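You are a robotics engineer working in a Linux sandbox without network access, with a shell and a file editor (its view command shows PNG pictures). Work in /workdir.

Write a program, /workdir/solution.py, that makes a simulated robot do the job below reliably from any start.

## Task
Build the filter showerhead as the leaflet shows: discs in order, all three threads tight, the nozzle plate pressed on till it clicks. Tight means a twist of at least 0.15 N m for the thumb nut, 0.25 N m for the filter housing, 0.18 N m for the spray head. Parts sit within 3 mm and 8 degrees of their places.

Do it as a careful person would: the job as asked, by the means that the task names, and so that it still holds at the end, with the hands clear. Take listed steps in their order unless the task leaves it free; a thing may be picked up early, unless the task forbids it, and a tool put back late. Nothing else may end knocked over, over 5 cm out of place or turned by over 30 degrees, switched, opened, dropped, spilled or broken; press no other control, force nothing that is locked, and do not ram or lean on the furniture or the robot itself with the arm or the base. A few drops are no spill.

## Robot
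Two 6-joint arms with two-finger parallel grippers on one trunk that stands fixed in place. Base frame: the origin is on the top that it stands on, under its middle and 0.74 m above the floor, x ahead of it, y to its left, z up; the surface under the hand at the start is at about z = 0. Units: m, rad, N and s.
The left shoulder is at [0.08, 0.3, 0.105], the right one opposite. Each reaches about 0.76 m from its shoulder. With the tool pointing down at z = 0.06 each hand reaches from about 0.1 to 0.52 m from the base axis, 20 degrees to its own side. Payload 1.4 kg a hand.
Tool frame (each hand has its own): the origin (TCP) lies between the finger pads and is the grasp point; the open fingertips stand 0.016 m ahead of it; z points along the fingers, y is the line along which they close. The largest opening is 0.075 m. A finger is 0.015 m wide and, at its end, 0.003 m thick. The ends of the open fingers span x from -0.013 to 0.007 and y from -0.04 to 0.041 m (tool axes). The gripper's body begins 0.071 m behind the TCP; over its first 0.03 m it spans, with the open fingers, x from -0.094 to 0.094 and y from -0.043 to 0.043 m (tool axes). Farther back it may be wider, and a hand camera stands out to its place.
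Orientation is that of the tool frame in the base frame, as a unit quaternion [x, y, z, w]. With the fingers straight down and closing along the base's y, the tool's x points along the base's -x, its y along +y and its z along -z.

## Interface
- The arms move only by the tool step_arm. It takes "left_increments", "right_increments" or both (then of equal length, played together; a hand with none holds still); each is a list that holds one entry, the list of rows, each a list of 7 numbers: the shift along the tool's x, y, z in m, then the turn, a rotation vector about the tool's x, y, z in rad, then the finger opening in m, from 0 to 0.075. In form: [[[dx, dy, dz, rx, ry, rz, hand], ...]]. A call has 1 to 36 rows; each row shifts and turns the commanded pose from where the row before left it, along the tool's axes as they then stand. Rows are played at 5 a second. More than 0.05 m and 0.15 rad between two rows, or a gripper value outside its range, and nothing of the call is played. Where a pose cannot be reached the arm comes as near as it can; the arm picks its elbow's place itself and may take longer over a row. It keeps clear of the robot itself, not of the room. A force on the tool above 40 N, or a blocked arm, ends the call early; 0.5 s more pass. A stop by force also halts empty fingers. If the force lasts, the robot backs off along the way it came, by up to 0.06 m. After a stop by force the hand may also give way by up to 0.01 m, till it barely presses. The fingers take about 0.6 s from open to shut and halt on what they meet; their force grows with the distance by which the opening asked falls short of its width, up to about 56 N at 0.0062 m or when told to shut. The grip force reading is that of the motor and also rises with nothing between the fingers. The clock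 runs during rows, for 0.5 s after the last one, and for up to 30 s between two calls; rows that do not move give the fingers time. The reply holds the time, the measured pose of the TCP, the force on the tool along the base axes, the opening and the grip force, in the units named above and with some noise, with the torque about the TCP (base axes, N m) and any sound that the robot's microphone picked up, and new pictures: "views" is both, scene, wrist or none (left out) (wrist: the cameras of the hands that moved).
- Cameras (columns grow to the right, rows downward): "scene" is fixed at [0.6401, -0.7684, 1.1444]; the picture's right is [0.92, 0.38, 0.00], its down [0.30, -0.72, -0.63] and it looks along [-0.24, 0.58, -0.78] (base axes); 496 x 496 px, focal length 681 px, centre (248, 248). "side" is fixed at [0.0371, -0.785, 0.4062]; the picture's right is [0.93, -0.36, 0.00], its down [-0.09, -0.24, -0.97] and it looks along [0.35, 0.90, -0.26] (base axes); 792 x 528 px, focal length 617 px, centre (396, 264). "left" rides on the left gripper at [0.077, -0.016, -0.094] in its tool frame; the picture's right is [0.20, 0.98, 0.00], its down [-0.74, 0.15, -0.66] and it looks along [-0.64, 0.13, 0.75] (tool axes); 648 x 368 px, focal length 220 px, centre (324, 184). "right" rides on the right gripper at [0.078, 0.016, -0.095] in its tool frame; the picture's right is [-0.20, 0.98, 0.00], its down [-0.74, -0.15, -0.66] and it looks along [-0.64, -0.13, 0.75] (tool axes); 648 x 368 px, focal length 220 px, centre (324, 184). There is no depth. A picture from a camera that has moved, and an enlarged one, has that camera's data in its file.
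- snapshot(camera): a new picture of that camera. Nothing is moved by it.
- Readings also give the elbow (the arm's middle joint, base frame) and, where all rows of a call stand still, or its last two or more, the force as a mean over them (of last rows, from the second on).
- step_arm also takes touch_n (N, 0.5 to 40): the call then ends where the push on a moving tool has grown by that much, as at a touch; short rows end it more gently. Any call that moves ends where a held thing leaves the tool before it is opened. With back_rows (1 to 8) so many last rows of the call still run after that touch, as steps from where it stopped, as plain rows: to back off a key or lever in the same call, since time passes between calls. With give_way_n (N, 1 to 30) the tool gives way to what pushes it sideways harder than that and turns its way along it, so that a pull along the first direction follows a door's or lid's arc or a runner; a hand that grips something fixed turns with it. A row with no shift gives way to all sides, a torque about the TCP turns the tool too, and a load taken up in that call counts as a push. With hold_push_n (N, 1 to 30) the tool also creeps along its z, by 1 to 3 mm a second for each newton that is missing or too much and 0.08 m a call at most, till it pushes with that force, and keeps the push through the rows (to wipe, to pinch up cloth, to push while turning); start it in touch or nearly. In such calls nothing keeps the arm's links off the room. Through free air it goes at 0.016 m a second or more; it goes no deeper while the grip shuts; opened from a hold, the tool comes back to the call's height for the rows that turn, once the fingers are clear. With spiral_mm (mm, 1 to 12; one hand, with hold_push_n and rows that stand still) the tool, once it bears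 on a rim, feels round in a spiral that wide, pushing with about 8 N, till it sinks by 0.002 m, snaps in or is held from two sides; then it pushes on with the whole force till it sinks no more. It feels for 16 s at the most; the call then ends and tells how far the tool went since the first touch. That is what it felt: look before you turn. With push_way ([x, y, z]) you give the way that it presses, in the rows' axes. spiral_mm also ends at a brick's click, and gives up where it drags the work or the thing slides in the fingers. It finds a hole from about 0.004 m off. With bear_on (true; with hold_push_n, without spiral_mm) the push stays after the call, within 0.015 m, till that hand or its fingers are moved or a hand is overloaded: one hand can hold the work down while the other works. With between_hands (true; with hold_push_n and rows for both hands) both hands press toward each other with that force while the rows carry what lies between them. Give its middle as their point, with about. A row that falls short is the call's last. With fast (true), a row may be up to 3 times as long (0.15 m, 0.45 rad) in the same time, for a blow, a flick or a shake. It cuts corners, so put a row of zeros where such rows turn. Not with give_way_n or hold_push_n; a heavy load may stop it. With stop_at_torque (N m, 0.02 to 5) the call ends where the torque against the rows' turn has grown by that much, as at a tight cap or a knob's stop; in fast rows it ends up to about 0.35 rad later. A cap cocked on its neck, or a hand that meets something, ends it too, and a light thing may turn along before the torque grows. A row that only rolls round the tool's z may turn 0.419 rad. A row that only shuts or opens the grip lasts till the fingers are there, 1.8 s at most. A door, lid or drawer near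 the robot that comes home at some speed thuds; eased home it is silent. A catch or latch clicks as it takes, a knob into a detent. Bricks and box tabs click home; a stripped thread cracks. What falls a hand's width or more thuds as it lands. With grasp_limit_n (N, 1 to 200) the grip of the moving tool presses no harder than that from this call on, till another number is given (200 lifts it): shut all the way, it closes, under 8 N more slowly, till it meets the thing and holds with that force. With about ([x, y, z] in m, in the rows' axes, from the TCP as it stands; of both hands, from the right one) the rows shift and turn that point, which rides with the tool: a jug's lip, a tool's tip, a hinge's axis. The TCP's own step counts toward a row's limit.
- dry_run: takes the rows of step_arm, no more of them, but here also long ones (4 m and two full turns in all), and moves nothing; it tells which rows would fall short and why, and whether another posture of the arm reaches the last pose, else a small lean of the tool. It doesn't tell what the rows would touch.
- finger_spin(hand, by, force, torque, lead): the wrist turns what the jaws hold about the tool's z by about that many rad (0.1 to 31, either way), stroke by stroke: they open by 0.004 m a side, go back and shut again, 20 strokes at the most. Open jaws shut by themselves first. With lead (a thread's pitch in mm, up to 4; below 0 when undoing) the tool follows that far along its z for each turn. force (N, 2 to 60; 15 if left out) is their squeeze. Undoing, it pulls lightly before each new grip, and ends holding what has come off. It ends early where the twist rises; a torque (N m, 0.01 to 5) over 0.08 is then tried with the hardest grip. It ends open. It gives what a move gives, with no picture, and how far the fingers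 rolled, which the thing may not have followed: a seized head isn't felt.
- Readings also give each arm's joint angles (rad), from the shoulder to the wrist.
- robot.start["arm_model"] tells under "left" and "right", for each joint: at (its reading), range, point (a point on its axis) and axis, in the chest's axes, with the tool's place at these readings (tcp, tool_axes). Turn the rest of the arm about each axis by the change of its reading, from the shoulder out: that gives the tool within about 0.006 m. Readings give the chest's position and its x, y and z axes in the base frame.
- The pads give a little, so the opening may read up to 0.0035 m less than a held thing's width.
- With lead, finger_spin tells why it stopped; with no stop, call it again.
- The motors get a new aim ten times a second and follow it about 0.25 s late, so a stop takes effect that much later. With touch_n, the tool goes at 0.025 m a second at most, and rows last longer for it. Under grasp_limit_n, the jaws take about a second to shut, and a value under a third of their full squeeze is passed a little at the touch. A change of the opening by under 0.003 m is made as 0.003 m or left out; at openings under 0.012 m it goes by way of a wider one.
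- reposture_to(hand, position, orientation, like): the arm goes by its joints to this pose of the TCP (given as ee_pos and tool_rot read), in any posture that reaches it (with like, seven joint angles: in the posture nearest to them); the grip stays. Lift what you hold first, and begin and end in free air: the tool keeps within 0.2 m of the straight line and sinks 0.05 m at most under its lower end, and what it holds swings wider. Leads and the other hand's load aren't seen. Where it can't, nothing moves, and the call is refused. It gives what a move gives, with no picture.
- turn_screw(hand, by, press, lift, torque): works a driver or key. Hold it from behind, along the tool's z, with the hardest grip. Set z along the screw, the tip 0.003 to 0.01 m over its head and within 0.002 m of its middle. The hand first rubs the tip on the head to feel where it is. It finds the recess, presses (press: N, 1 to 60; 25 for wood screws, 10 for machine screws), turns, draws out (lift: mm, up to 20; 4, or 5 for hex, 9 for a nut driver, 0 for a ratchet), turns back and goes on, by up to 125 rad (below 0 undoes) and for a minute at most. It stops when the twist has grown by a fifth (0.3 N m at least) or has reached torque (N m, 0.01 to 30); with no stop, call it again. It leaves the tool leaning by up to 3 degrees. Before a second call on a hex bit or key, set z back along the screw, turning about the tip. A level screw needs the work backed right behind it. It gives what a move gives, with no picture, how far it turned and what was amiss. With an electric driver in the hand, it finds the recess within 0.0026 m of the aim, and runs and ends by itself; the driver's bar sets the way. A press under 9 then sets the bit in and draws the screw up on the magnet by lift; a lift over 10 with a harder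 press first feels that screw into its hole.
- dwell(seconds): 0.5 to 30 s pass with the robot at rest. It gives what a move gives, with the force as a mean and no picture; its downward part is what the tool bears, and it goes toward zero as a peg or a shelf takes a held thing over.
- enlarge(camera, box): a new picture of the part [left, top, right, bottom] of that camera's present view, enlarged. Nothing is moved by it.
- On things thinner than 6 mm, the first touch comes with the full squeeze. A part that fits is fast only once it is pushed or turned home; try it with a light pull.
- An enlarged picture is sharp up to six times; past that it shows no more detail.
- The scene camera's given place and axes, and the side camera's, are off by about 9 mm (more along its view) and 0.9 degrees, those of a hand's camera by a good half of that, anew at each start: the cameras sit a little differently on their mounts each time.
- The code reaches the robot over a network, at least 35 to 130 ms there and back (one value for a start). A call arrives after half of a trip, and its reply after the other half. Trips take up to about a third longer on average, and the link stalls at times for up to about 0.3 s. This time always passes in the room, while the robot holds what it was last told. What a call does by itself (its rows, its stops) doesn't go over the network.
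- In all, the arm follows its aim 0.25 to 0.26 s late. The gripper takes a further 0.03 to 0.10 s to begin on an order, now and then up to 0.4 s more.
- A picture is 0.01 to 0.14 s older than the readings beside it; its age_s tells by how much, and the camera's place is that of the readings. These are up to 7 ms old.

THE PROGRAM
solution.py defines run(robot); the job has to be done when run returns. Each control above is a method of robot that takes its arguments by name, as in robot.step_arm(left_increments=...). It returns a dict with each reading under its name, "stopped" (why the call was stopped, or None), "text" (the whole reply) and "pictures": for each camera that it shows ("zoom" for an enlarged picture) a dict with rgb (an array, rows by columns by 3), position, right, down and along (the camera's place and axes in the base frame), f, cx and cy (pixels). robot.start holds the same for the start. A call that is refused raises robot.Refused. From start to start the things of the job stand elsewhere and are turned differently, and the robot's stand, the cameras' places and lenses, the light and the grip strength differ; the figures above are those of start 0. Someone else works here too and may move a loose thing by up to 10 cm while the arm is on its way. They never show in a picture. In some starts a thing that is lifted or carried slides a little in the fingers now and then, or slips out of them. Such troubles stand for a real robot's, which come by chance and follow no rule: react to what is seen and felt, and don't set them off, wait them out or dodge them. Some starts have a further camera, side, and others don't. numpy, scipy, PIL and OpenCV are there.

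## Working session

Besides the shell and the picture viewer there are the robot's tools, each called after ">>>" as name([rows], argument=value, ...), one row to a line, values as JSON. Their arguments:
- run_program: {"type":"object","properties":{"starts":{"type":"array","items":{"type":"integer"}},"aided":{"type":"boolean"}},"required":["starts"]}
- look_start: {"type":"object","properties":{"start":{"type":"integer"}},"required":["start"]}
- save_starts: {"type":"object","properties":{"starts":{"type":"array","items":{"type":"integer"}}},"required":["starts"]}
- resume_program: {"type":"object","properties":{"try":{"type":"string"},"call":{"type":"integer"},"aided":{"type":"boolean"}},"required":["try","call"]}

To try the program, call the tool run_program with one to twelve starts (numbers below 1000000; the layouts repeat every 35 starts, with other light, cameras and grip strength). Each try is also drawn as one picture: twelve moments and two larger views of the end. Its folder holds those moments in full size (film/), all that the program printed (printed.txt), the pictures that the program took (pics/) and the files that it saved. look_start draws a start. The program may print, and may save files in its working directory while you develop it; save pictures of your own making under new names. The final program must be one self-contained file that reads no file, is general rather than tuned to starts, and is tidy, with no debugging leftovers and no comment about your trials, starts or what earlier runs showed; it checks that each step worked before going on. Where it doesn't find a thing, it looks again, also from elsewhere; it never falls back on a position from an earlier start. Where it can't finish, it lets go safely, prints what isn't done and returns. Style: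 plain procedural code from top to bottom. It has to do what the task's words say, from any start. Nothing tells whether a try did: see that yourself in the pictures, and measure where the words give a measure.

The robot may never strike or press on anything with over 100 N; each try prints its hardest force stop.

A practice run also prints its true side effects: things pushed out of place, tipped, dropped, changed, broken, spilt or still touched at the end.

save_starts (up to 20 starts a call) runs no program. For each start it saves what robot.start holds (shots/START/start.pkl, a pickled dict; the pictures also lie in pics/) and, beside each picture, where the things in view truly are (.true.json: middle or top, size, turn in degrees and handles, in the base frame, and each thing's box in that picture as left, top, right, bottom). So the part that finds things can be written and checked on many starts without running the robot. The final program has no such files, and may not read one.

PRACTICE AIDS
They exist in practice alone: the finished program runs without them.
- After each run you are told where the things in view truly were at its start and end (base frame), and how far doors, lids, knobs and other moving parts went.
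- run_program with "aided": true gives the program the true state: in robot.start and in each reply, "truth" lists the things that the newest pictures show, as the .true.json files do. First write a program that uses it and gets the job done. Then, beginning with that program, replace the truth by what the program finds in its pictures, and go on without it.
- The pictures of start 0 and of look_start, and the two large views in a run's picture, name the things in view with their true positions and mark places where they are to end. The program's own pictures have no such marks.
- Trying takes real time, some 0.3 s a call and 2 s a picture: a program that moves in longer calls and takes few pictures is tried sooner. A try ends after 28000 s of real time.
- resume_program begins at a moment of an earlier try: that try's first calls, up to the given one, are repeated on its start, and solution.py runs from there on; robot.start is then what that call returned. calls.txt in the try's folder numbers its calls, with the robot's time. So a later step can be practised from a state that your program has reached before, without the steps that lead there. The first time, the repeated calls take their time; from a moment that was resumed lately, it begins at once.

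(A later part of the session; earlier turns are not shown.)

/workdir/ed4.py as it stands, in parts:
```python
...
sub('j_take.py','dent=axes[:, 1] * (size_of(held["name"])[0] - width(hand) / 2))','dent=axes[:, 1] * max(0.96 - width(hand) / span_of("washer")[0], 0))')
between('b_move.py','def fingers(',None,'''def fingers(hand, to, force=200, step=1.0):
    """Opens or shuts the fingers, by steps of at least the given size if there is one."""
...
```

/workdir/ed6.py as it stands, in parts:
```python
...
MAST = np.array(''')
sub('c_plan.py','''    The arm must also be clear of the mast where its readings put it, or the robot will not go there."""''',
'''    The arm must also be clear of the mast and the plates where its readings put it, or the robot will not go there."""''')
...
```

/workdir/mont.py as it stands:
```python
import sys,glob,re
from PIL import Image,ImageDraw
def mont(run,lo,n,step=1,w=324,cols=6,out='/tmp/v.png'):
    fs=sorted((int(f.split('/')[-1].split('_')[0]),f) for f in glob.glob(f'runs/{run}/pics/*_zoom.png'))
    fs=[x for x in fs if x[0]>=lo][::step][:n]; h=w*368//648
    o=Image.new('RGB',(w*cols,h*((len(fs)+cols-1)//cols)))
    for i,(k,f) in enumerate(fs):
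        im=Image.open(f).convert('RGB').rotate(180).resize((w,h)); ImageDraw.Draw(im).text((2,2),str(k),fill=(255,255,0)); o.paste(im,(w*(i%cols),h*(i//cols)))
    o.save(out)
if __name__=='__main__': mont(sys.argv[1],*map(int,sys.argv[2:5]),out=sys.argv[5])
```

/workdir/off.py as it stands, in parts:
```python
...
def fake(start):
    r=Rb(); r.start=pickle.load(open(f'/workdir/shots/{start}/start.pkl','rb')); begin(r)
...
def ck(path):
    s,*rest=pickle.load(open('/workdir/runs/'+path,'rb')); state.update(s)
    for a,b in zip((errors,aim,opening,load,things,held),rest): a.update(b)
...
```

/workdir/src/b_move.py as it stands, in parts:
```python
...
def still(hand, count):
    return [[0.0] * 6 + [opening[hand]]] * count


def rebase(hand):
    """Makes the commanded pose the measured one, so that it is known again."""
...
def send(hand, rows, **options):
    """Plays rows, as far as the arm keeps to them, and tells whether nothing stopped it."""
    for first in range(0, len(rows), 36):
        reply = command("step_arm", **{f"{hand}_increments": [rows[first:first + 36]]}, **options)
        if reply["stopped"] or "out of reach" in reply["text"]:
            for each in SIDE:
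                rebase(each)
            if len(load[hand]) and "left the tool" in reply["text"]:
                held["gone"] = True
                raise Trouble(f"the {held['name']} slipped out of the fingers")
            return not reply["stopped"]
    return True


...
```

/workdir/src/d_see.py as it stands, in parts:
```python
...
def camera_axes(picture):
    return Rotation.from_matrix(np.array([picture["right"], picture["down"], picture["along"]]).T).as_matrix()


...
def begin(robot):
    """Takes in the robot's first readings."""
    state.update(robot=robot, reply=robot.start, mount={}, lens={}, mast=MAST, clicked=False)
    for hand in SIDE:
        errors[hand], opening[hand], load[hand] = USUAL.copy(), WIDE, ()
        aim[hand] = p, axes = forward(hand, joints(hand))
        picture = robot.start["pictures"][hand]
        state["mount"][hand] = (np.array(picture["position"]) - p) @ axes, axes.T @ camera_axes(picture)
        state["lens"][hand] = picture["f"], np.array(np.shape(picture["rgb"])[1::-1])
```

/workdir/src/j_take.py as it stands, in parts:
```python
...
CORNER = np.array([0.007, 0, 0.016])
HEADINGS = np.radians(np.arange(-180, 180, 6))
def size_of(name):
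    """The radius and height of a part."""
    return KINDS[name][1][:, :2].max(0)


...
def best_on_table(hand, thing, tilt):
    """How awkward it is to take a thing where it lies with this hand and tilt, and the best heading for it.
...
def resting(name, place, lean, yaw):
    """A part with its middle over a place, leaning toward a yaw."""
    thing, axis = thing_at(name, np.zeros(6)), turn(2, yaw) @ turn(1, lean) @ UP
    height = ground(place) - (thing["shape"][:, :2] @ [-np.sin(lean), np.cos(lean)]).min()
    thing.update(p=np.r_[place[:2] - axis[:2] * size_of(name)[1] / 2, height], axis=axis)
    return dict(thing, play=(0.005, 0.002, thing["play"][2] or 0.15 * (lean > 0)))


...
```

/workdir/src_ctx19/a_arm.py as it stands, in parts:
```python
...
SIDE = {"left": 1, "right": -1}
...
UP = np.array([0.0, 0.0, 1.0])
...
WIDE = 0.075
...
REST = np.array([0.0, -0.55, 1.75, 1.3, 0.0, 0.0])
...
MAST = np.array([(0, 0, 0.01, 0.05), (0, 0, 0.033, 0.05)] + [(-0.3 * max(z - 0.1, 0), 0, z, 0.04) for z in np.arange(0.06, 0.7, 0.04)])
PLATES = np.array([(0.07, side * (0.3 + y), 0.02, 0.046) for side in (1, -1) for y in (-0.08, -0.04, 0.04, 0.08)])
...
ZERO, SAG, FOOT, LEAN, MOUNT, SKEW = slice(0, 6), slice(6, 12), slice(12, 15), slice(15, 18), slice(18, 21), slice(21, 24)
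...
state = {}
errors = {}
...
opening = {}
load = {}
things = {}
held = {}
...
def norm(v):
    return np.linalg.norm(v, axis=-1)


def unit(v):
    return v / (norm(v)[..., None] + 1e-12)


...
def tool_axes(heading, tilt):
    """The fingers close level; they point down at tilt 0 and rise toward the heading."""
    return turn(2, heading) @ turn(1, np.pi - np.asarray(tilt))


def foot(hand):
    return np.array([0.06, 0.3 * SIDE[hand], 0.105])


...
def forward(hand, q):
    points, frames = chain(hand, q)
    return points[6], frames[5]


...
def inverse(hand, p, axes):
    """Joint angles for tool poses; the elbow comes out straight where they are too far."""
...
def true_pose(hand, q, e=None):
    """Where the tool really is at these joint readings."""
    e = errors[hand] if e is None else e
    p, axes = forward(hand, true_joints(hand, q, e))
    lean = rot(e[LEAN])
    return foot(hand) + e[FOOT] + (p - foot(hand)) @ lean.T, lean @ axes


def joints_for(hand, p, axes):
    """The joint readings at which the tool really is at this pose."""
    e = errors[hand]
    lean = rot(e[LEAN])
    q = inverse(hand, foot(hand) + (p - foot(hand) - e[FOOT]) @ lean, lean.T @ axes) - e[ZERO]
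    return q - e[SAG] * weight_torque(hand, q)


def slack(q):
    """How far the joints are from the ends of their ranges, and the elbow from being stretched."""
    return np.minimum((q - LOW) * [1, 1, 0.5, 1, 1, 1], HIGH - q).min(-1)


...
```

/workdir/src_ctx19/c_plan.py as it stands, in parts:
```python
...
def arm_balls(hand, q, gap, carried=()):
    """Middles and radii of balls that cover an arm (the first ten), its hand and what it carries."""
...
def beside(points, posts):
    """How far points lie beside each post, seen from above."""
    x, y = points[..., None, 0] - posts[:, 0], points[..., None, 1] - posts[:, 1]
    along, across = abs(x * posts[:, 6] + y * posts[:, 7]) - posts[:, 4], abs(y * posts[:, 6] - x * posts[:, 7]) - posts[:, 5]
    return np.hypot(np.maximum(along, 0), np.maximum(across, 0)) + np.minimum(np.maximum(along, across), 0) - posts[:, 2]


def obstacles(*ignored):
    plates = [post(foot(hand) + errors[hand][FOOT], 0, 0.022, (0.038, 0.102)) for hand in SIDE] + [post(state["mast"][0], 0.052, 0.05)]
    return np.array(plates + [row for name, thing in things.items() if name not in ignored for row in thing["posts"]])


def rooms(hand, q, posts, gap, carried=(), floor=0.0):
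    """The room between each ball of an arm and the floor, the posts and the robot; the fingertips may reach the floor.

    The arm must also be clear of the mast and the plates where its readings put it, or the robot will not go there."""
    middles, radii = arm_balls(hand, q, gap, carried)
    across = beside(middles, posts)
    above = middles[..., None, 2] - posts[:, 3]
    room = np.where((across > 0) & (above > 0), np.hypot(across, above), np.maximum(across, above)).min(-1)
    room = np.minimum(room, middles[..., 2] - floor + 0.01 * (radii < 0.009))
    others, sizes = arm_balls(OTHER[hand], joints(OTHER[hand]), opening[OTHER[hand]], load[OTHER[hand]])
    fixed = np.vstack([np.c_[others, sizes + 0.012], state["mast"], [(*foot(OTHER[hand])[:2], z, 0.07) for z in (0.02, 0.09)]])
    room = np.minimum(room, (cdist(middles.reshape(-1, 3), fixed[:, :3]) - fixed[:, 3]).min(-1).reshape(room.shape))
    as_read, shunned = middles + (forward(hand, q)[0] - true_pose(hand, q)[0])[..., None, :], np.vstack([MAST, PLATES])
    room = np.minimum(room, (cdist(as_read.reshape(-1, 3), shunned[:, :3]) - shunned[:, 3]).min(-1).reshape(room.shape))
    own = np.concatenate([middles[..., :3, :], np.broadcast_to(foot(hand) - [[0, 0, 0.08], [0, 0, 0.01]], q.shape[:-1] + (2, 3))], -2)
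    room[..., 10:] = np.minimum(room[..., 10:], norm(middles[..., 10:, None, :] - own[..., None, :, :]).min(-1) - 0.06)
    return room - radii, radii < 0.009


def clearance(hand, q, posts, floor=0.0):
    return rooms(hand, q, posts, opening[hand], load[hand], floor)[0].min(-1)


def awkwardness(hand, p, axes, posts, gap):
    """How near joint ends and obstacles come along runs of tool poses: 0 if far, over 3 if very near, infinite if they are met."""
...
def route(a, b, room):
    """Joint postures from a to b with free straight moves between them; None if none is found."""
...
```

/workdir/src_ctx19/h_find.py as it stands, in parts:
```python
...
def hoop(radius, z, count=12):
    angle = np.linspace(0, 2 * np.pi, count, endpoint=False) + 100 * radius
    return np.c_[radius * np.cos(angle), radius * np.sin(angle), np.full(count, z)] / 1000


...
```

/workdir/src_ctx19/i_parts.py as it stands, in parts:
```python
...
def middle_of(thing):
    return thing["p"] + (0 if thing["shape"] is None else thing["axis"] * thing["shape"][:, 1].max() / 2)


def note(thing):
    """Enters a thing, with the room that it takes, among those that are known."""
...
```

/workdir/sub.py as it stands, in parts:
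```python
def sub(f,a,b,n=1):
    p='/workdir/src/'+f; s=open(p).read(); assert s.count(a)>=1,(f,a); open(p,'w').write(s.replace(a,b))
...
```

View /tmp/v.png

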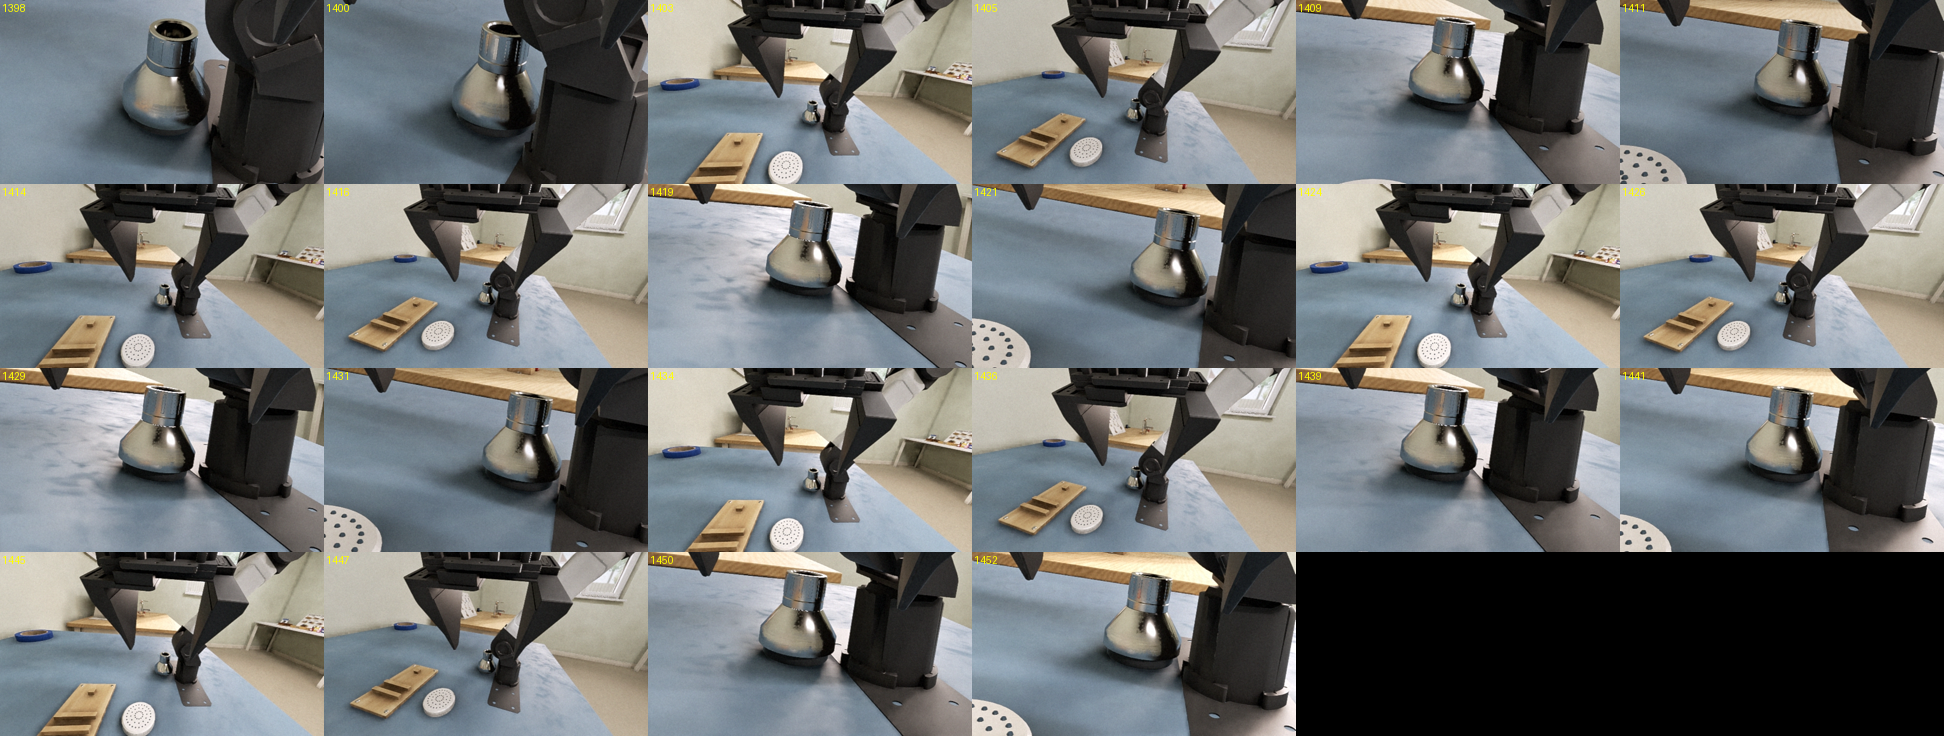

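```bash
cd /workdir && grep -c "meet the robot" runs/10[678]_*/log.txt | grep -v ":0"; cat > t_b.py <<'E'
from off import *
import time
def setup(path):
    fake(0); ck(path); held.clear()
    for h in SIDE:
        load[h]=(); opening[h]=WIDE
def nudge_costs(name):
    middle, axis, (radius, height), posts = middle_of(things[name]), things[name]["axis"], size_of(name), obstacles(name)
    rolls, top, angles = abs(axis[2]) < 0.4, radius * norm(axis[:2]) + height / 2 * abs(axis[2]), np.c_[np.r_[-0.15, -0.15:0.9:0.1, 0.85]]
    outs = np.outer([1, -1], unit(np.cross(axis, UP))) if rolls else hoop(1000, 0, 24)
    out = outs[beside(middle + 0.05 * outs, posts).min(-1).argmax()]
    heights = top - rolls * radius * (1 - np.cos(angles)) - min(0.002 + top / 5, 0.006)
    heights[[0, -1]] = top + 0.03
    T=(-0.3, 0, 0.3, 0.7, 1, 1.15); print('out',out)
    for hand in SIDE:
        for t in T:
            axes=tool_axes(HEADINGS,t)
            p = middle + max(radius, 0.015) * (angles + np.sin(angles)) * out + heights * UP - (axes @ CORNER)[:, None]
            c=awkwardness(hand,p,axes[:,None],posts,0)
            q=joints_for(hand,p,np.broadcast_to(axes[:,None],p.shape+(3,))); s=slack(q).min(-1)
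            room,tips=rooms(hand,np.nan_to_num(q),posts,0); r=np.where(s>0.02,room.min((1,2)),-1); k=r.argmax()
            if r[k]>-1: print(hand,t,'cost',round(c.min(),2),'best room',round(r[k]*1000,1),'hd',round(np.degrees(HEADINGS[k])),'ball',room[k].min(0).argmin(),'tips',round(room[k][:,tips].min()*1000,1),'body',round(room[k][:,~tips].min()*1000,1),'slack',round(s[k],2))
if __name__=='__main__':
    setup('089_start1103/ck_washer.pkl'); print([np.round(joints(h),2) for h in SIDE], foot('right'), errors['right'][FOOT])
    joints=lambda h: REST
    note(resting('spray head',np.array([0.124,-0.326]),np.pi,0)); nudge_costs('spray head')
    for c in ('094_start1130','083_start1025'):
        setup(c+'/ck_flow_limiter.pkl'); d=things['washer']['p'][:2]-[0.078,-0.049]; print(c,d,state['mast'][0])
        note(resting('washer',np.array([0.058,-0.04])+d,0,0)); nudge_costs('washer')
        for h in SIDE: print(h,[(t,round(best_on_table(h,things['washer'],np.radians(t))[0],2)) for t in (-28,-10,10,30,42,50)])
E
python t_b.py
```

```text
[array([-0.  , -0.55,  1.75,  1.3 , -0.  , -0.  ]), array([0.98, 0.21, 1.27, 1.03, 0.68, 0.63])] [ 0.06  -0.3    0.105] [ 0.006  -0.0031 -0.0013]
out [ 0.9994 -0.0357  0.    ]
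left 1 cost inf best room -49.3 hd -120 ball 50 tips -19.5 body -49.3 slack 0.04
left 1.15 cost inf best room -39.5 hd -126 ball 50 tips -17.4 body -39.5 slack 0.17
right 0 cost inf best room -10.8 hd -66 ball 41 tips -6.0 body -10.8 slack 0.03
094_start1130 [-0.0165  0.0007] [-0.0133  0.0053  0.01    0.05  ]
out [-0.5306 -0.8476  0.    ]
left -0.3 cost inf best room -7.5 hd 30 ball 9 tips -2.3 body -7.5 slack 0.12
left 0 cost 0.85 best room 2.2 hd 12 ball 11 tips 2.2 body 3.8 slack 0.32
left 0.3 cost inf best room -11.0 hd -6 ball 46 tips 3.4 body -11.0 slack 0.42
left 0.7 cost inf best room -7.6 hd -138 ball 47 tips 4.4 body -7.6 slack 0.61
left 1 cost inf best room -9.5 hd -132 ball 59 tips 4.3 body -9.5 slack 0.52
left 1.15 cost inf best room -27.3 hd -156 ball 59 tips 4.0 body -27.3 slack 0.4
right -0.3 cost inf best room -23.4 hd 36 ball 59 tips -9.7 body -23.4 slack 0.36
right 0 cost inf best room -26.0 hd 24 ball 58 tips -12.6 body -26.0 slack 0.55
right 0.3 cost inf best room -36.3 hd 0 ball 46 tips -19.1 body -36.3 slack 0.35
right 0.7 cost inf best room -26.8 hd -174 ball 38 tips -14.0 body -26.8 slack 0.05
right 1 cost inf best room -6.0 hd 168 ball 11 tips -6.0 body -5.8 slack 0.09
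right 1.15 cost inf best room -27.3 hd 156 ball 59 tips -2.4 body -27.3 slack 0.23
left [(-28, np.float64(inf)), (-10, np.float64(5.02)), (10, np.float64(inf)), (30, np.float64(inf)), (42, np.float64(inf)), (50, np.float64(inf))]
right [(-28, np.float64(inf)), (-10, np.float64(inf)), (10, np.float64(inf)), (30, np.float64(inf)), (42, np.float64(inf)), (50, np.float64(inf))]
083_start1025 [-0.0145  0.0011] [0.   0.   0.01 0.05]
out [-0.5306 -0.8476  0.    ]
left -0.3 cost inf best room -2.2 hd 30 ball 11 tips -2.2 body -1.9 slack 0.11
left 0 cost inf best room -2.1 hd 0 ball 11 tips -2.1 body -1.9 slack 0.47
left 0.3 cost inf best room -19.1 hd -12 ball 46 tips -8.4 body -19.1 slack 0.42
left 0.7 cost inf best room -17.0 hd -168 ball 50 tips -8.0 body -17.0 slack 0.54
left 1 cost inf best room -13.0 hd -144 ball 59 tips -3.7 body -13.0 slack 0.63
left 1.15 cost inf best room -27.3 hd -156 ball 59 tips -0.1 body -27.3 slack 0.4
right -0.3 cost inf best room -25.1 hd 36 ball 8 tips -10.2 body -25.1 slack 0.37
right 0 cost inf best room -26.6 hd 30 ball 46 tips -14.1 body -26.6 slack 0.55
right 0.3 cost inf best room -36.8 hd 0 ball 46 tips -19.6 body -36.8 slack 0.34
right 0.7 cost inf best room -26.9 hd -174 ball 38 tips -14.3 body -26.9 slack 0.06
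right 1 cost inf best room -6.1 hd 168 ball 11 tips -6.1 body -5.8 slack 0.09
right 1.15 cost inf best room -27.3 hd 156 ball 59 tips -2.4 body -27.3 slack 0.23
left [(-28, np.float64(inf)), (-10, np.float64(inf)), (10, np.float64(inf)), (30, np.float64(inf)), (42, np.float64(inf)), (50, np.float64(inf))]
right [(-28, np.float64(inf)), (-10, np.float64(inf)), (10, np.float64(inf)), (30, np.float64(inf)), (42, np.float64(inf)), (50, np.float64(inf))]
```

```bash
cd /workdir && for d in runs/08[39]_* runs/09[47]_* runs/10[6-9]_* runs/111_*; do s=${d##*start}; echo "${d:5:3} $s L$((s%35)): $(grep -ho "the [a-z ]* slipped\|the [a-z ]* is no longer" $d/printed.txt | sed 's/the //;s/ slipped//' | tr '\n' ',')"; done | paste - - - | column -t -s$'\t' | cut -c1-230; for r in 1400 1401; do grep reposture runs/111_start$r/calls.txt | awk '{printf "%s@%s ",$1,$2}'; echo; done; p(){ awk -v a=$2 -v b=$3 'NR>=a && NR<=b {printf "%s:%s ", $2,substr($4,1,1)}' runs/111_start$1/calls.txt; echo; }; p 1418 1056 1071; p 1418 1088 1101; p 1418 1126 1140; p 1418 1258 1271; p 1410 1030 1043; p 1424 728 741; p 1424 800 813
```

```text
729@1194.5 730@1195.3 750@1219.6 751@1220.4 786@1267.2 787@1268.0 983@1643.0 984@1643.8 1213@2015.1 1214@2015.9 
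718@1213.6 719@1214.4 762@1275.0 763@1275.8 1016@1832.9 1017@1833.7 1092@1938.0 1093@1938.8 1183@2109.8 1184@2110.6 1355@2400.2 1356@2401.0 
1756.3:s 1757.7:s 1757.8:e 1759.3:s 1760.2:s 1761.0:s 1761.8:s 1762.6:s 1763.4:s 1764.2:s 1766.5:s 1767.7:s 1769.7:s 1771.8:s 1772.6:r 1773.4:r 
1814.6:s 1816.0:s 1816.2:e 1817.7:s 1818.5:s 1819.3:s 1820.1:s 1820.9:s 1823.8:s 1825.0:s 1827.0:s 1828.5:s 1829.4:r 1830.2:r 
1881.4:s 1882.2:s 1883.0:s 1883.9:s 1884.7:s 1885.5:s 1886.3:s 1887.1:s 1888.0:s 1890.6:s 1891.8:s 1893.8:s 1897.2:s 1898.0:r 1898.8:r 
2083.8:s 2085.2:s 2085.3:e 2087.8:s 2088.7:s 2089.5:s 2090.3:s 2091.1:s 2092.9:s 2094.1:s 2096.1:s 2099.4:s 2100.2:r 2101.0:r 
1690.4:s 1691.8:s 1691.8:e 1693.2:s 1694.0:s 1694.7:s 1695.5:s 1696.2:s 1697.0:s 1699.3:s 1700.5:s 1702.6:s 1703.4:r 1704.1:r 
1265.0:s 1265.1:e 1266.5:s 1267.3:s 1268.1:s 1268.9:s 1269.7:s 1270.5:s 1272.3:s 1273.5:s 1275.5:s 1277.9:s 1278.7:r 1279.5:r 
1388.8:e 1390.0:s 1390.9:s 1391.7:s 1392.5:s 1393.3:s 1394.1:s 1394.9:s 1396.7:s 1397.9:s 1399.9:s 1403.3:s 1404.1:r 1405.0:r bash: column: command not found
```

```bash
cd /workdir && for d in runs/08[39]_* runs/09[47]_* runs/10[6-9]_* runs/111_*; do s=${d##*start}; echo "${d:5:3} $s L$((s%35)): $(grep -ho "the [a-z ]* slipped\|the [a-z ]* is no longer" $d/printed.txt | sed 's/the //;s/ slipped//' | tr '\n' ',')"; done | paste -d'|' - - - - - - | cut -c1-330
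```

```text
083 1017 L2: |083 1018 L3: calcium disc,|083 1019 L4: |083 1025 L10: |083 1039 L24: washer,|083 1048 L33: washer,
089 1088 L3: |089 1093 L8: |089 1097 L12: |089 1102 L17: housing,|089 1103 L18: |089 1117 L32: 
094 1121 L1: |094 1128 L8: |094 1130 L10: |094 1144 L24: |094 1149 L29: housing,|094 1150 L30: housing,
097 1155 L0: |097 1157 L2: |097 1159 L4: |097 1160 L5: |097 1161 L6: |097 1162 L7: clay disc,
106 1199 L9: |106 1201 L11: |106 1203 L13: |106 1204 L14: |106 1205 L15: washer,spray head,|106 1206 L16: 
107 1244 L19: |107 1245 L20: thumb nut,spray head,spray head,|107 1246 L21: |107 1247 L22: |107 1248 L23: |107 1250 L25: copper disc,
108 1286 L26: thumb nut,|108 1287 L27: |108 1288 L28: spray head,spray head,|108 1291 L31: |108 1293 L33: |108 1294 L34: washer,
109 1330 L0: |109 1333 L3: |109 1338 L8: |109 1342 L12: |109 1347 L17: |109 1350 L20: 
111 1400 L0: housing,|111 1401 L1: housing,washer,|111 1410 L10: washer,|111 1418 L18: washer,washer,washer,spray head,|111 1424 L24: housing,housing,|111 1429 L29: 
```

```bash
cd /workdir && ls *.md notes* 2>/dev/null; grep -h "^STOP" runs/10[5-8]*/log.txt | sed 's/[0-9.-]\+/N/g' | sort | uniq -c | sort -rn | head -5 | cut -c1-220; python - <<'E'
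import glob,re,collections,numpy as np
D=collections.defaultdict(list)
order=['survey','seal','first mesh','copper disc','calcium disc','carbon disc','clay disc','zeolite disc','second mesh','thumb nut','housing','flow limiter','washer','spray head','nozzle plate','end']
for f in sorted(glob.glob('runs/08[39]_*/log.txt')+glob.glob('runs/09[47]_*/log.txt')+glob.glob('runs/10[678]_*/log.txt')):
    part=None; first=False
    for l in open(f):
        m=re.match(r'== checkpoint (.*) call',l)
        if m and m.group(1) in order: part=order[order.index(m.group(1))+1]
        if l.startswith('  take'): first=True
        if l.startswith('  off') and first:
            v=[float(x) for x in re.findall(r'-?\d+\.?\d*',l)]; first=False
            D['disc' if 'disc' in part else 'mesh' if 'mesh' in part else part].append((f[14:18],v[2],np.hypot(*v[:2]),np.hypot(*v[3:5])))
for k,v in D.items():
    z=np.array([x[1] for x in v]); m=np.median(z); a=np.array([x[3] for x in v]); xy=np.array([x[2] for x in v])
    print(k,len(v),'z med',m,'xy',np.median(xy).round(1),'ang',np.median(a).round(1),[(x[0],round(x[1]-m,1),round(x[2],1),round(x[3])) for x in v if abs(x[1]-m)>2.5 or x[2]>5 or x[3]>np.median(a)+9].__repr__().replace('np.float64','')[:700])
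E
```

```text
     38 STOP N stopped in row N (left hand): the torque grew by the amount asked; the commanded pose is now the measured one
     27 STOP N stopped in row N (right hand): the torque grew by the amount asked; the commanded pose is now the measured one
      5 STOP N stopped in row N (right hand): the held thing left the tool; the commanded pose is now the measured one
      5 STOP N stopped in row N (left hand): the held thing left the tool; the commanded pose is now the measured one
seal 42 z med 0.75 xy 1.6 ang 6.8 [('1039', (-3.2), (0.8), 7), ('1162', (-4.0), (1.5), 8), ('1203', (2.8), (3.5), 7), ('1245', (3.2), (3.4), 13)]
mesh 82 z med -0.6 xy 1.3 ang 0.4 [('1157', (4.8), (5.6), 1)]
disc 205 z med -0.6 xy 1.3 ang 0.5 [('1019', (-3.7), (3.2), 1), ('1039', (-3.2), (0.7), 4), ('1128', (-2.9), (1.4), 0), ('1155', (3.2), (3.0), 2), ('1157', (1.4), (6.0), 2), ('1159', (-3.4), (1.7), 1), ('1245', (-3.2), (1.8), 1), ('1248', (-2.8), (1.3), 1), ('1286', (-3.2), (2.4), 3), ('1287', (-3.2), (1.0), 1), ('1287', (2.8), (1.3), 0), ('1287', (-3.2), (0.5), 1), ('1288', (-3.5), (1.0), 1), ('1288', (-2.9), (1.0), 1), ('1288', (-2.7), (1.5), 1)]
thumb nut 41 z med -0.9 xy 1.0 ang 0.7 [('1157', (0.0), (6.0), 2)]
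housing 40 z med -1.4 xy 1.9 ang 0.7 [('1048', (3.4), (0.6), 0), ('1093', (4.0), (7.4), 2), ('1097', (-5.2), (1.2), 1), ('1117', (-3.4), (1.8), 1), ('1128', (3.3), (2.4), 1), ('1159', (3.0), (1.8), 1), ('1161', (0.2), (5.8), 1), ('1201', (0.0), (5.2), 1), ('1250', (-2.6), (3.5), 1)]
flow limiter 39 z med -0.6 xy 2.0 ang 1.2 [('1102', (3.5), (1.5), 3), ('1161', (4.5), (3.1), 0), ('1245', (-3.1), (2.2), 23)]
washer 40 z med -0.05 xy 1.8 ang 2.1 [('1117', (3.6), (2.0), 15), ('1128', (0.4), (1.4), 11), ('1130', (2.6), (2.3), 2), ('1161', (6.0), (4.0), 1), ('1162', (-1.0), (2.2), 11), ('1247', (3.2), (1.4), 10)]
spray head 35 z med -0.6 xy 1.8 ang 0.7 [('1025', (3.4), (2.8), 1), ('1144', (-11.1), (2.0), 1), ('1204', (2.8), (3.7), 0), ('1291', (-2.9), (0.6), 1)]
nozzle plate 35 z med -0.4 xy 1.6 ang 0.7 []
```

```bash
cd /workdir && python - <<'E'
import sys,re; sys.path.insert(0,'.')
from sub import sub,between
sub('b_move.py','''            for each in SIDE:
                rebase(each)
            if len(load''','''            for each in SIDE:
                rebase(each)
            if "meet the robot's body" in reply["text"]:
                shun_more(hand)
            if len(load''')
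sub('c_plan.py','''    as_read, shunned = middles + (forward(hand, q)[0] - true_pose(hand, q)[0])[..., None, :], np.vstack([MAST, PLATES])
''','''    as_read, shunned = middles + (forward(hand, q)[0] - true_pose(hand, q)[0])[..., None, :], state["shunned"]
''')
sub('c_plan.py','''def clearance(hand, q''','''def shun_more(hand):
    """Widens the ball around the robot's body at which the robot has just held an arm back, so that another way is chosen."""
    q, shunned = joints(hand), state["shunned"]
    middles, radii = arm_balls(hand, q, opening[hand])
    room = (cdist(middles + forward(hand, q)[0] - true_pose(hand, q)[0], shunned[:, :3]) - radii[:, None]).min(0) - shunned[:, 3]
    if 0 < room.min() < 0.008:
        shunned[room.argmin(), 3] += room.min()


def clearance(hand, q''')
sub('d_see.py','mast=MAST, clicked=False)','mast=MAST, shunned=np.vstack([MAST, PLATES]), clicked=False)')
E
python mkfinal.py && python lint.py && cat > t_c.py <<'E'
import pickle,json,numpy as np,solution as S
class R:
    Refused=KeyError
    start=pickle.load(open('shots/0/start.pkl','rb'))
r=R(); S.begin(r)
s,*rest=pickle.load(open('runs/094_start1130/ck_flow_limiter.pkl','rb')); S.state.update(s)
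for a,b in zip((S.errors,S.aim,S.opening,S.load,S.things,S.held),rest): a.update(b)
S.load.update(left=(),right=())
rep=dict(S.state['reply'],stopped=None,text="right hand out of reach, approached as far as the arm can: row 1 (row 1: the arm would meet the robot's body; short by 0.01 m)\nheard: thud\nsnapshot")
r.step_arm=r.reposture_to=lambda **k: rep
for k,h in ((1089,'right'),(1164,'right'),(1164,'right'),(1307,'left')):
    j=json.load(open(f'runs/111_start1410/pics/{k}_zoom.json')); o,m=S.state['mount'][h]; A=S.camera_axes(j)@m.T; q=S.inverse(h,np.array(j['position'])-A@o,A)
    S.joints=lambda x: q if x==h else S.REST; S.opening[h]=0.037
    print(k,S.send(h,S.still(h,1)),np.round(S.state['shunned'][:8,3],4),S.state['clicked'],round(float(S.clearance(h,q[None],S.obstacles('washer'))[0]),4), S.route(q,S.REST,lambda x:S.clearance(h,x,S.obstacles(),0.05)) is not None)
rep['text']='x\nheard: thud, snap\ny'; S.send('left',S.still('left',1)); print(S.state['clicked'],S.MAST[:3,3])
E
python t_c.py
```

```text
2246 lines; longest 142
duplicates []
undefined top z
undefined top side
undefined top y
undefined top radius
checked
1089 True [0.05 0.05 0.04 0.04 0.04 0.04 0.04 0.04] False 0.0129 True
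1164 True [0.05   0.0535 0.04   0.04   0.04   0.04   0.04   0.04  ] False -0.0 True
1164 True [0.05   0.0535 0.04   0.04   0.04   0.04   0.04   0.04  ] False -0.0 True
1307 True [0.05   0.0574 0.04   0.04   0.04   0.04   0.04   0.04  ] False 0.0 True
True [0.05 0.05 0.04]
```

```bash
cd /workdir && cp solution.py final_v3.py
```

```text
(no output)
```

>>> run_program(starts=[1437,1443,1449,1455,1461,1467])

```text
start 1437: the program ran to its end; ended at 2281 s after 1367 calls; force stops 0; side effects: none; picture: runs/112_start1437/film.png
truly, at the start (base frame, m): housing seal middle [0.34, -0.215, 0.02], turned -90.0 degrees; mesh screen middle [0.306, 0.05, 0.004], turned -8.0 degrees; copper filter disc middle [0.174, 0.219, 0.007], turned 117.0 degrees; calcium filter disc middle [0.514, -0.141, 0.007], turned -2.0 degrees; carbon filter disc middle [0.393, 0.057, 0.007], turned -52.0 degrees; clay filter disc middle [0.225, 0.084, 0.007], turned -126.0 degrees; zeolite filter disc middle [0.443, 0.291, 0.007], turned -33.0 degrees; mesh screen middle [0.505, -0.015, 0.004], turned 82.0 degrees; flow limiter middle [0.457, -0.177, 0.01], turned 42.0 degrees; rubber washer middle [0.34, -0.28, 0.02], turned -90.0 degrees; thumb nut middle [0.44, 0.129, 0.007], turned -9.0 degrees; filter housing middle [0.554, -0.393, 0.029], turned -13.0 degrees; spray head middle [0.293, -0.123, 0.031], turned -63.0 degrees; nozzle plate middle [0.334, -0.477, 0.007], turned -164.0 degrees; leaflet middle [0.672, 0.128, 0.133], turned -90.0 degrees
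truly, at the end (base frame, m): housing seal middle [0.409, -0.049, 0.063], turned -85.0 degrees; mesh screen middle [0.411, -0.05, 0.078], turned -27.0 degrees; copper filter disc middle [0.411, -0.05, 0.088], turned -28.0 degrees; calcium filter disc middle [0.411, -0.05, 0.101], turned 13.0 degrees; carbon filter disc middle [0.41, -0.05, 0.114], turned -56.0 degrees; clay filter disc middle [0.41, -0.049, 0.127], turned -167.0 degrees; zeolite filter disc middle [0.411, -0.05, 0.14], turned -134.0 degrees; mesh screen middle [0.411, -0.05, 0.151], turned 104.0 degrees; flow limiter middle [0.41, -0.05, 0.195], turned 40.0 degrees; rubber washer middle [0.41, -0.05, 0.199], turned -54.0 degrees; thumb nut middle [0.41, -0.05, 0.161], turned -85.0 degrees; filter housing middle [0.41, -0.05, 0.131], turned 121.0 degrees; spray head middle [0.41, -0.05, 0.214], turned -74.0 degrees; nozzle plate middle [0.41, -0.05, 0.243], turned -93.0 degrees

start 1443: the program ran to its end; ended at 2429 s after 1447 calls; force stops 0; side effects: none; picture: runs/112_start1443/film.png
truly, at the start (base frame, m): housing seal middle [0.221, 0.032, 0.02], turned -135.0 degrees; mesh screen middle [0.55, 0.181, 0.004], turned 110.0 degrees; copper filter disc middle [0.509, 0.107, 0.007], turned -24.0 degrees; calcium filter disc middle [0.291, 0.366, 0.007], turned -157.0 degrees; carbon filter disc middle [0.328, -0.007, 0.007], turned -65.0 degrees; clay filter disc middle [0.48, 0.224, 0.007], turned -45.0 degrees; zeolite filter disc middle [0.443, 0.005, 0.007], turned -59.0 degrees; mesh screen middle [0.658, 0.23, 0.004], turned 46.0 degrees; flow limiter middle [0.078, -0.013, 0.01], turned -9.0 degrees; rubber washer middle [0.178, -0.005, 0.016],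 turned -140.0 degrees; thumb nut middle [0.574, 0.45, 0.007], turned 56.0 degrees; filter housing middle [0.193, -0.145, 0.029], turned 7.0 degrees; spray head middle [0.397, -0.23, 0.031], turned -95.0 degrees; nozzle plate middle [0.534, -0.094, 0.007], turned 2.0 degrees; masking tape middle [0.226, -0.523, 0.013], turned -140.0 degrees; leaflet middle [0.752, 0.089, 0.133], turned -134.0 degrees
truly, at the end (base frame, m): housing seal middle [0.396, 0.098, 0.063], turned 135.0 degrees; mesh screen middle [0.397, 0.099, 0.078], turned 95.0 degrees; copper filter disc middle [0.396, 0.099, 0.088], turned 39.0 degrees; calcium filter disc middle [0.397, 0.098, 0.101], turned 135.0 degrees; carbon filter disc middle [0.397, 0.099, 0.114], turned -67.0 degrees; clay filter disc middle [0.396, 0.099, 0.127], turned -65.0 degrees; zeolite filter disc middle [0.396, 0.098, 0.14], turned 11.0 degrees; mesh screen middle [0.396, 0.099, 0.151], turned 21.0 degrees; rubber washer middle [0.396, 0.099, 0.198], turned -101.0 degrees; thumb nut middle [0.396, 0.099, 0.161], turned 0.0 degrees; filter housing middle [0.396, 0.099, 0.131], turned -129.0 degrees; spray head middle [0.396, 0.099, 0.214], turned -86.0 degrees; nozzle plate middle [0.396, 0.099, 0.243], turned 9.0 degrees; masking tape middle [0.226, -0.523, 0.013], turned -140.0 degrees

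start 1449: the program ran to its end; ended at 2223 s after 1300 calls; force stops 0; side effects: none; picture: runs/112_start1449/film.png
truly, at the start (base frame, m): housing seal middle [0.29, -0.165, 0.02], turned -90.0 degrees; mesh screen middle [0.368, -0.132, 0.004], turned -132.0 degrees; copper filter disc middle [0.274, 0.214, 0.007], turned 71.0 degrees; calcium filter disc middle [0.263, -0.05, 0.007], turned 98.0 degrees; carbon filter disc middle [0.336, 0.399, 0.007], turned -124.0 degrees; clay filter disc middle [0.195, 0.368, 0.007], turned -157.0 degrees; zeolite filter disc middle [0.445, 0.186, 0.007], turned 177.0 degrees; mesh screen middle [0.4, 0.306, 0.004], turned -34.0 degrees; flow limiter middle [0.527, -0.029, 0.01], turned -22.0 degrees; rubber washer middle [0.303, -0.231, 0.016], turned -89.0 degrees; thumb nut middle [0.37, 0.216, 0.007], turned 33.0 degrees; filter housing middle [0.595, -0.367, 0.029], turned -82.0 degrees; spray head middle [0.238, 0.04, 0.031], turned 164.0 degrees; nozzle plate middle [0.457, -0.195, 0.007], turned 102.0 degrees; leaflet middle [0.659, 0.27, 0.133], turned -91.0 degrees; masking tape middle [0.68, -0.56, 0.013], turned -95.0 degrees
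truly, at the end (base frame, m): housing seal middle [0.36, 0.0, 0.063], turned -49.0 degrees; mesh screen middle [0.36, -0.001, 0.078], turned -78.0 degrees; copper filter disc middle [0.36, -0.001, 0.088], turned 74.0 degrees; calcium filter disc middle [0.361, 0.0, 0.101], turned 129.0 degrees; carbon filter disc middle [0.36, -0.001, 0.114], turned 174.0 degrees; clay filter disc middle [0.36, -0.001, 0.127], turned 80.0 degrees; zeolite filter disc middle [0.361, 0.0, 0.14], turned 151.0 degrees; mesh screen middle [0.361, 0.0, 0.151], turned -76.0 degrees; flow limiter middle [0.36, 0.0, 0.195], turned -8.0 degrees; thumb nut middle [0.36, 0.0, 0.161], turned -5.0 degrees; filter housing middle [0.36, 0.0, 0.131], turned -149.0 degrees; spray head middle [0.36, 0.0, 0.214], turned 129.0 degrees; nozzle plate middle [0.36, 0.0, 0.243], turned 102.0 degrees; leaflet middle [0.659, 0.27, 0.133], turned -91.0 degrees
A mishap: the calcium disc slipped out of the fingers.

start 1455: the program ran to its end; ended at 2255 s after 1376 calls; force stops 0; side effects: none; picture: runs/112_start1455/film.png
truly, at the start (base frame, m): housing seal middle [0.34, -0.215, 0.02], turned -90.0 degrees; mesh screen middle [0.508, 0.066, 0.004], turned 161.0 degrees; copper filter disc middle [0.478, 0.172, 0.007], turned 124.0 degrees; calcium filter disc middle [0.419, 0.343, 0.007], turned 155.0 degrees; carbon filter disc middle [0.27, -0.051, 0.007], turned 85.0 degrees; clay filter disc middle [0.177, -0.003, 0.007], turned 30.0 degrees; zeolite filter disc middle [0.524, 0.245, 0.007], turned 6.0 degrees; mesh screen middle [0.525, -0.083, 0.004], turned 160.0 degrees; flow limiter middle [0.323, -0.033, 0.01], turned 84.0 degrees; rubber washer middle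 [0.34, -0.276, 0.016], turned -94.0 degrees; thumb nut middle [0.349, 0.224, 0.007], turned 51.0 degrees; filter housing middle [0.542, -0.355, 0.029], turned 5.0 degrees; spray head middle [0.233, -0.327, 0.031], turned -155.0 degrees; nozzle plate middle [0.65, -0.147, 0.007], turned -84.0 degrees; leaflet middle [0.699, 0.148, 0.133], turned -93.0 degrees
truly, at the end (base frame, m): housing seal middle [0.409, -0.051, 0.063], turned -50.0 degrees; mesh screen middle [0.411, -0.05, 0.151], turned 160.0 degrees; copper filter disc middle [0.411, -0.049, 0.089], turned 36.0 degrees; calcium filter disc middle [0.411, -0.05, 0.101], turned 108.0 degrees; carbon filter disc middle [0.41, -0.05, 0.114], turned 25.0 degrees; clay filter disc middle [0.41, -0.049, 0.127], turned 23.0 degrees; zeolite filter disc middle [0.41, -0.05, 0.14], turned -96.0 degrees; mesh screen middle [0.41, -0.049, 0.078], turned 108.0 degrees; flow limiter middle [0.41, -0.05, 0.195], turned 46.0 degrees; rubber washer middle [0.41, -0.05, 0.199], turned -152.0 degrees; thumb nut middle [0.41, -0.05, 0.161], turned 53.0 degrees; filter housing middle [0.41, -0.05, 0.131], turned 125.0 degrees; spray head middle [0.41, -0.05, 0.214], turned -78.0 degrees; nozzle plate middle [0.41, -0.05, 0.243], turned -47.0 degrees

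start 1461: the program ran to its end; ended at 2391 s after 1393 calls; force stops 0; side effects: none; picture: runs/112_start1461/film.png
truly, at the start (base frame, m): housing seal middle [0.189, 0.0, 0.02], turned -134.0 degrees; mesh screen middle [0.548, 0.288, 0.004], turned -37.0 degrees; copper filter disc middle [0.614, 0.126, 0.007], turned 144.0 degrees; calcium filter disc middle [0.48, 0.04, 0.007], turned -115.0 degrees; carbon filter disc middle [0.226, 0.123, 0.007], turned 142.0 degrees; clay filter disc middle [0.365, 0.389, 0.007], turned -134.0 degrees; zeolite filter disc middle [0.397, 0.25, 0.007], turned -58.0 degrees; mesh screen middle [0.586, 0.207, 0.004], turned -22.0 degrees; flow limiter middle [0.304, -0.071, 0.01], turned -157.0 degrees; rubber washer middle [0.148, -0.049, 0.02], turned -135.0 degrees; thumb nut middle [0.316, 0.151, 0.007], turned 124.0 degrees; filter housing middle [0.291, -0.363, 0.029], turned -90.0 degrees; spray head middle [0.441, -0.115, 0.031], turned 88.0 degrees; nozzle plate middle [0.302, -0.202, 0.007], turned -41.0 degrees; masking tape middle [0.191, -0.559, 0.013], turned -140.0 degrees; leaflet middle [0.759, 0.043, 0.133], turned -137.0 degrees
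truly, at the end (base frame, m): housing seal middle [0.36, 0.063, 0.063], turned 152.0 degrees; mesh screen middle [0.361, 0.064, 0.078], turned -59.0 degrees; copper filter disc middle [0.361, 0.064, 0.088], turned 90.0 degrees; calcium filter disc middle [0.361, 0.064, 0.101], turned -114.0 degrees; carbon filter disc middle [0.361, 0.063, 0.114], turned 141.0 degrees; clay filter disc middle [0.361, 0.063, 0.127], turned 169.0 degrees; zeolite filter disc middle [0.361, 0.063, 0.14], turned -92.0 degrees; mesh screen middle [0.361, 0.063, 0.151], turned -58.0 degrees; flow limiter middle [0.361, 0.064, 0.195], turned -156.0 degrees; rubber washer middle [0.361, 0.064, 0.198], turned -129.0 degrees; thumb nut middle [0.361, 0.064, 0.161], turned 130.0 degrees; filter housing middle [0.361, 0.064, 0.131], turned -124.0 degrees; spray head middle [0.361, 0.064, 0.214], turned 102.0 degrees; nozzle plate middle [0.361, 0.064, 0.243], turned -11.0 degrees; masking tape middle [0.191, -0.559, 0.013], turned -140.0 degrees
A mishap: the right arm was stopped on its way.

start 1467: the program ran to its end; ended at 2307 s after 1309 calls; force stops 0; side effects: none; picture: runs/112_start1467/film.png
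truly, at the start (base frame, m): housing seal middle [0.294, -0.071, 0.02], turned -91.0 degrees; mesh screen middle [0.451, 0.005, 0.004], turned -51.0 degrees; copper filter disc middle [0.294, 0.184, 0.007], turned -60.0 degrees; calcium filter disc middle [0.133, 0.212, 0.007], turned -119.0 degrees; carbon filter disc middle [0.471, 0.473, 0.007], turned 146.0 degrees; clay filter disc middle [0.387, 0.245, 0.007], turned 150.0 degrees; zeolite filter disc middle [0.49, 0.36, 0.007], turned 58.0 degrees; mesh screen middle [0.236, 0.4, 0.004], turned 93.0 degrees; flow limiter middle [0.353, -0.2, 0.01], turned -150.0 degrees; rubber washer middle [0.29, -0.13, 0.02], turned -90.0 degrees; thumb nut middle [0.335, 0.317, 0.007], turned 100.0 degrees; filter housing middle [0.48, 0.134, 0.029], turned -45.0 degrees; spray head middle [0.442, -0.336, 0.031], turned 175.0 degrees; nozzle plate middle [0.538, -0.158, 0.007], turned 101.0 degrees; leaflet middle [0.661, 0.308, 0.133], turned -88.0 degrees; masking tape middle [0.68, -0.46, 0.013], turned -95.0 degrees
truly, at the end (base frame, m): housing seal middle [0.359, 0.1, 0.063], turned -70.0 degrees; mesh screen middle [0.361, 0.1, 0.078], turned -74.0 degrees; copper filter disc middle [0.361, 0.1, 0.088], turned -71.0 degrees; calcium filter disc middle [0.36, 0.099, 0.101], turned -68.0 degrees; carbon filter disc middle [0.361, 0.1, 0.114], turned 76.0 degrees; clay filter disc middle [0.361, 0.099, 0.127], turned 123.0 degrees; zeolite filter disc middle [0.36, 0.099, 0.14], turned 14.0 degrees; mesh screen middle [0.36, 0.099, 0.151], turned -30.0 degrees; flow limiter middle [0.36, 0.1, 0.195], turned -112.0 degrees; rubber washer middle [0.36, 0.1, 0.199], turned -129.0 degrees; thumb nut middle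 [0.36, 0.1, 0.161], turned 50.0 degrees; filter housing middle [0.36, 0.1, 0.131], turned -92.0 degrees; spray head middle [0.309, -0.174, 0.037], turned -79.0 degrees; nozzle plate middle [0.538, -0.158, 0.007], turned 101.0 degrees; leaflet middle [0.663, 0.308, 0.133], turned -88.0 degrees
A mishap: the housing slipped out of the fingers.
A mishap: the spray head slipped out of the fingers.
Stopped: the spray head is nowhere to be seen. Not done: spray head, nozzle plate.
```

```bash
cd /workdir && cmp solution.py final_v3.py && grep reposture runs/112_start1467/calls.txt | awk '{printf "%s@%s ",$1,$2}'; echo; grep reposture runs/112_start1461/calls.txt | awk '{printf "%s@%s ",$1,$2}'; echo; ls runs/112_start1467/pics | grep png | sort -n | tail -95 | tr '\n' ' ' | sed 's/.png//g'; python mont.py 112_start1467 1205 36 1 /tmp/v.png
```

```text
727@1216.7 728@1217.5 746@1239.4 747@1240.2 814@1330.3 815@1331.1 989@1668.8 990@1669.6 1131@1866.9 1132@1867.7 1152@1939.5 
239@471.0 240@471.8 241@472.6 243@474.4 244@475.2 245@476.1 247@477.7 248@478.5 249@479.3 841@1508.4 842@1509.2 878@1552.2 879@1553.0 1047@1850.9 1048@1851.7 1304@2266.6 1305@2267.4 
940_zoom 1061_zoom 1066_zoom 1069_zoom 1084_zoom 1085_zoom 1090_zoom 1091_zoom 1110_zoom 1116_zoom 1119_zoom 1133_zoom 1134_zoom 1137_zoom 1138_zoom 1150_zoom 1172_zoom 1178_zoom 1182_zoom 1198_zoom 1200_zoom 1203_zoom 1205_zoom 1208_zoom 1210_zoom 1215_zoom 1217_zoom 1221_zoom 1223_zoom 1226_left 1228_left 1230_left 1232_left 1234_left 1236_left 1238_left 1240_left 1243_right 1245_right 1247_right 1249_right 1251_right 1253_right 1255_right 1257_right 1260_zoom 1262_zoom 1265_zoom 1268_zoom 1271_zoom 1273_zoom 1276_left 1278_left 1280_left 1282_left 1284_left 1286_left 1288_left 1290_left 1293_right 1295_right 1297_right 1299_right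 1301_right 1303_right 1305_right 1307_right 1310_zoom 1312_zoom 1316_zoom 1318_zoom 1321_zoom 1323_zoom 1326_left 1328_left 1330_left 1332_left 1334_left 1336_left 1338_left 1340_left 1343_right 1345_right 1347_right 1349_right 1351_right 1353_right 1355_right 1357_right 1360_zoom 1362_zoom 1366_zoom 1368_zoom 1371_zoom 1373_zoom 
```

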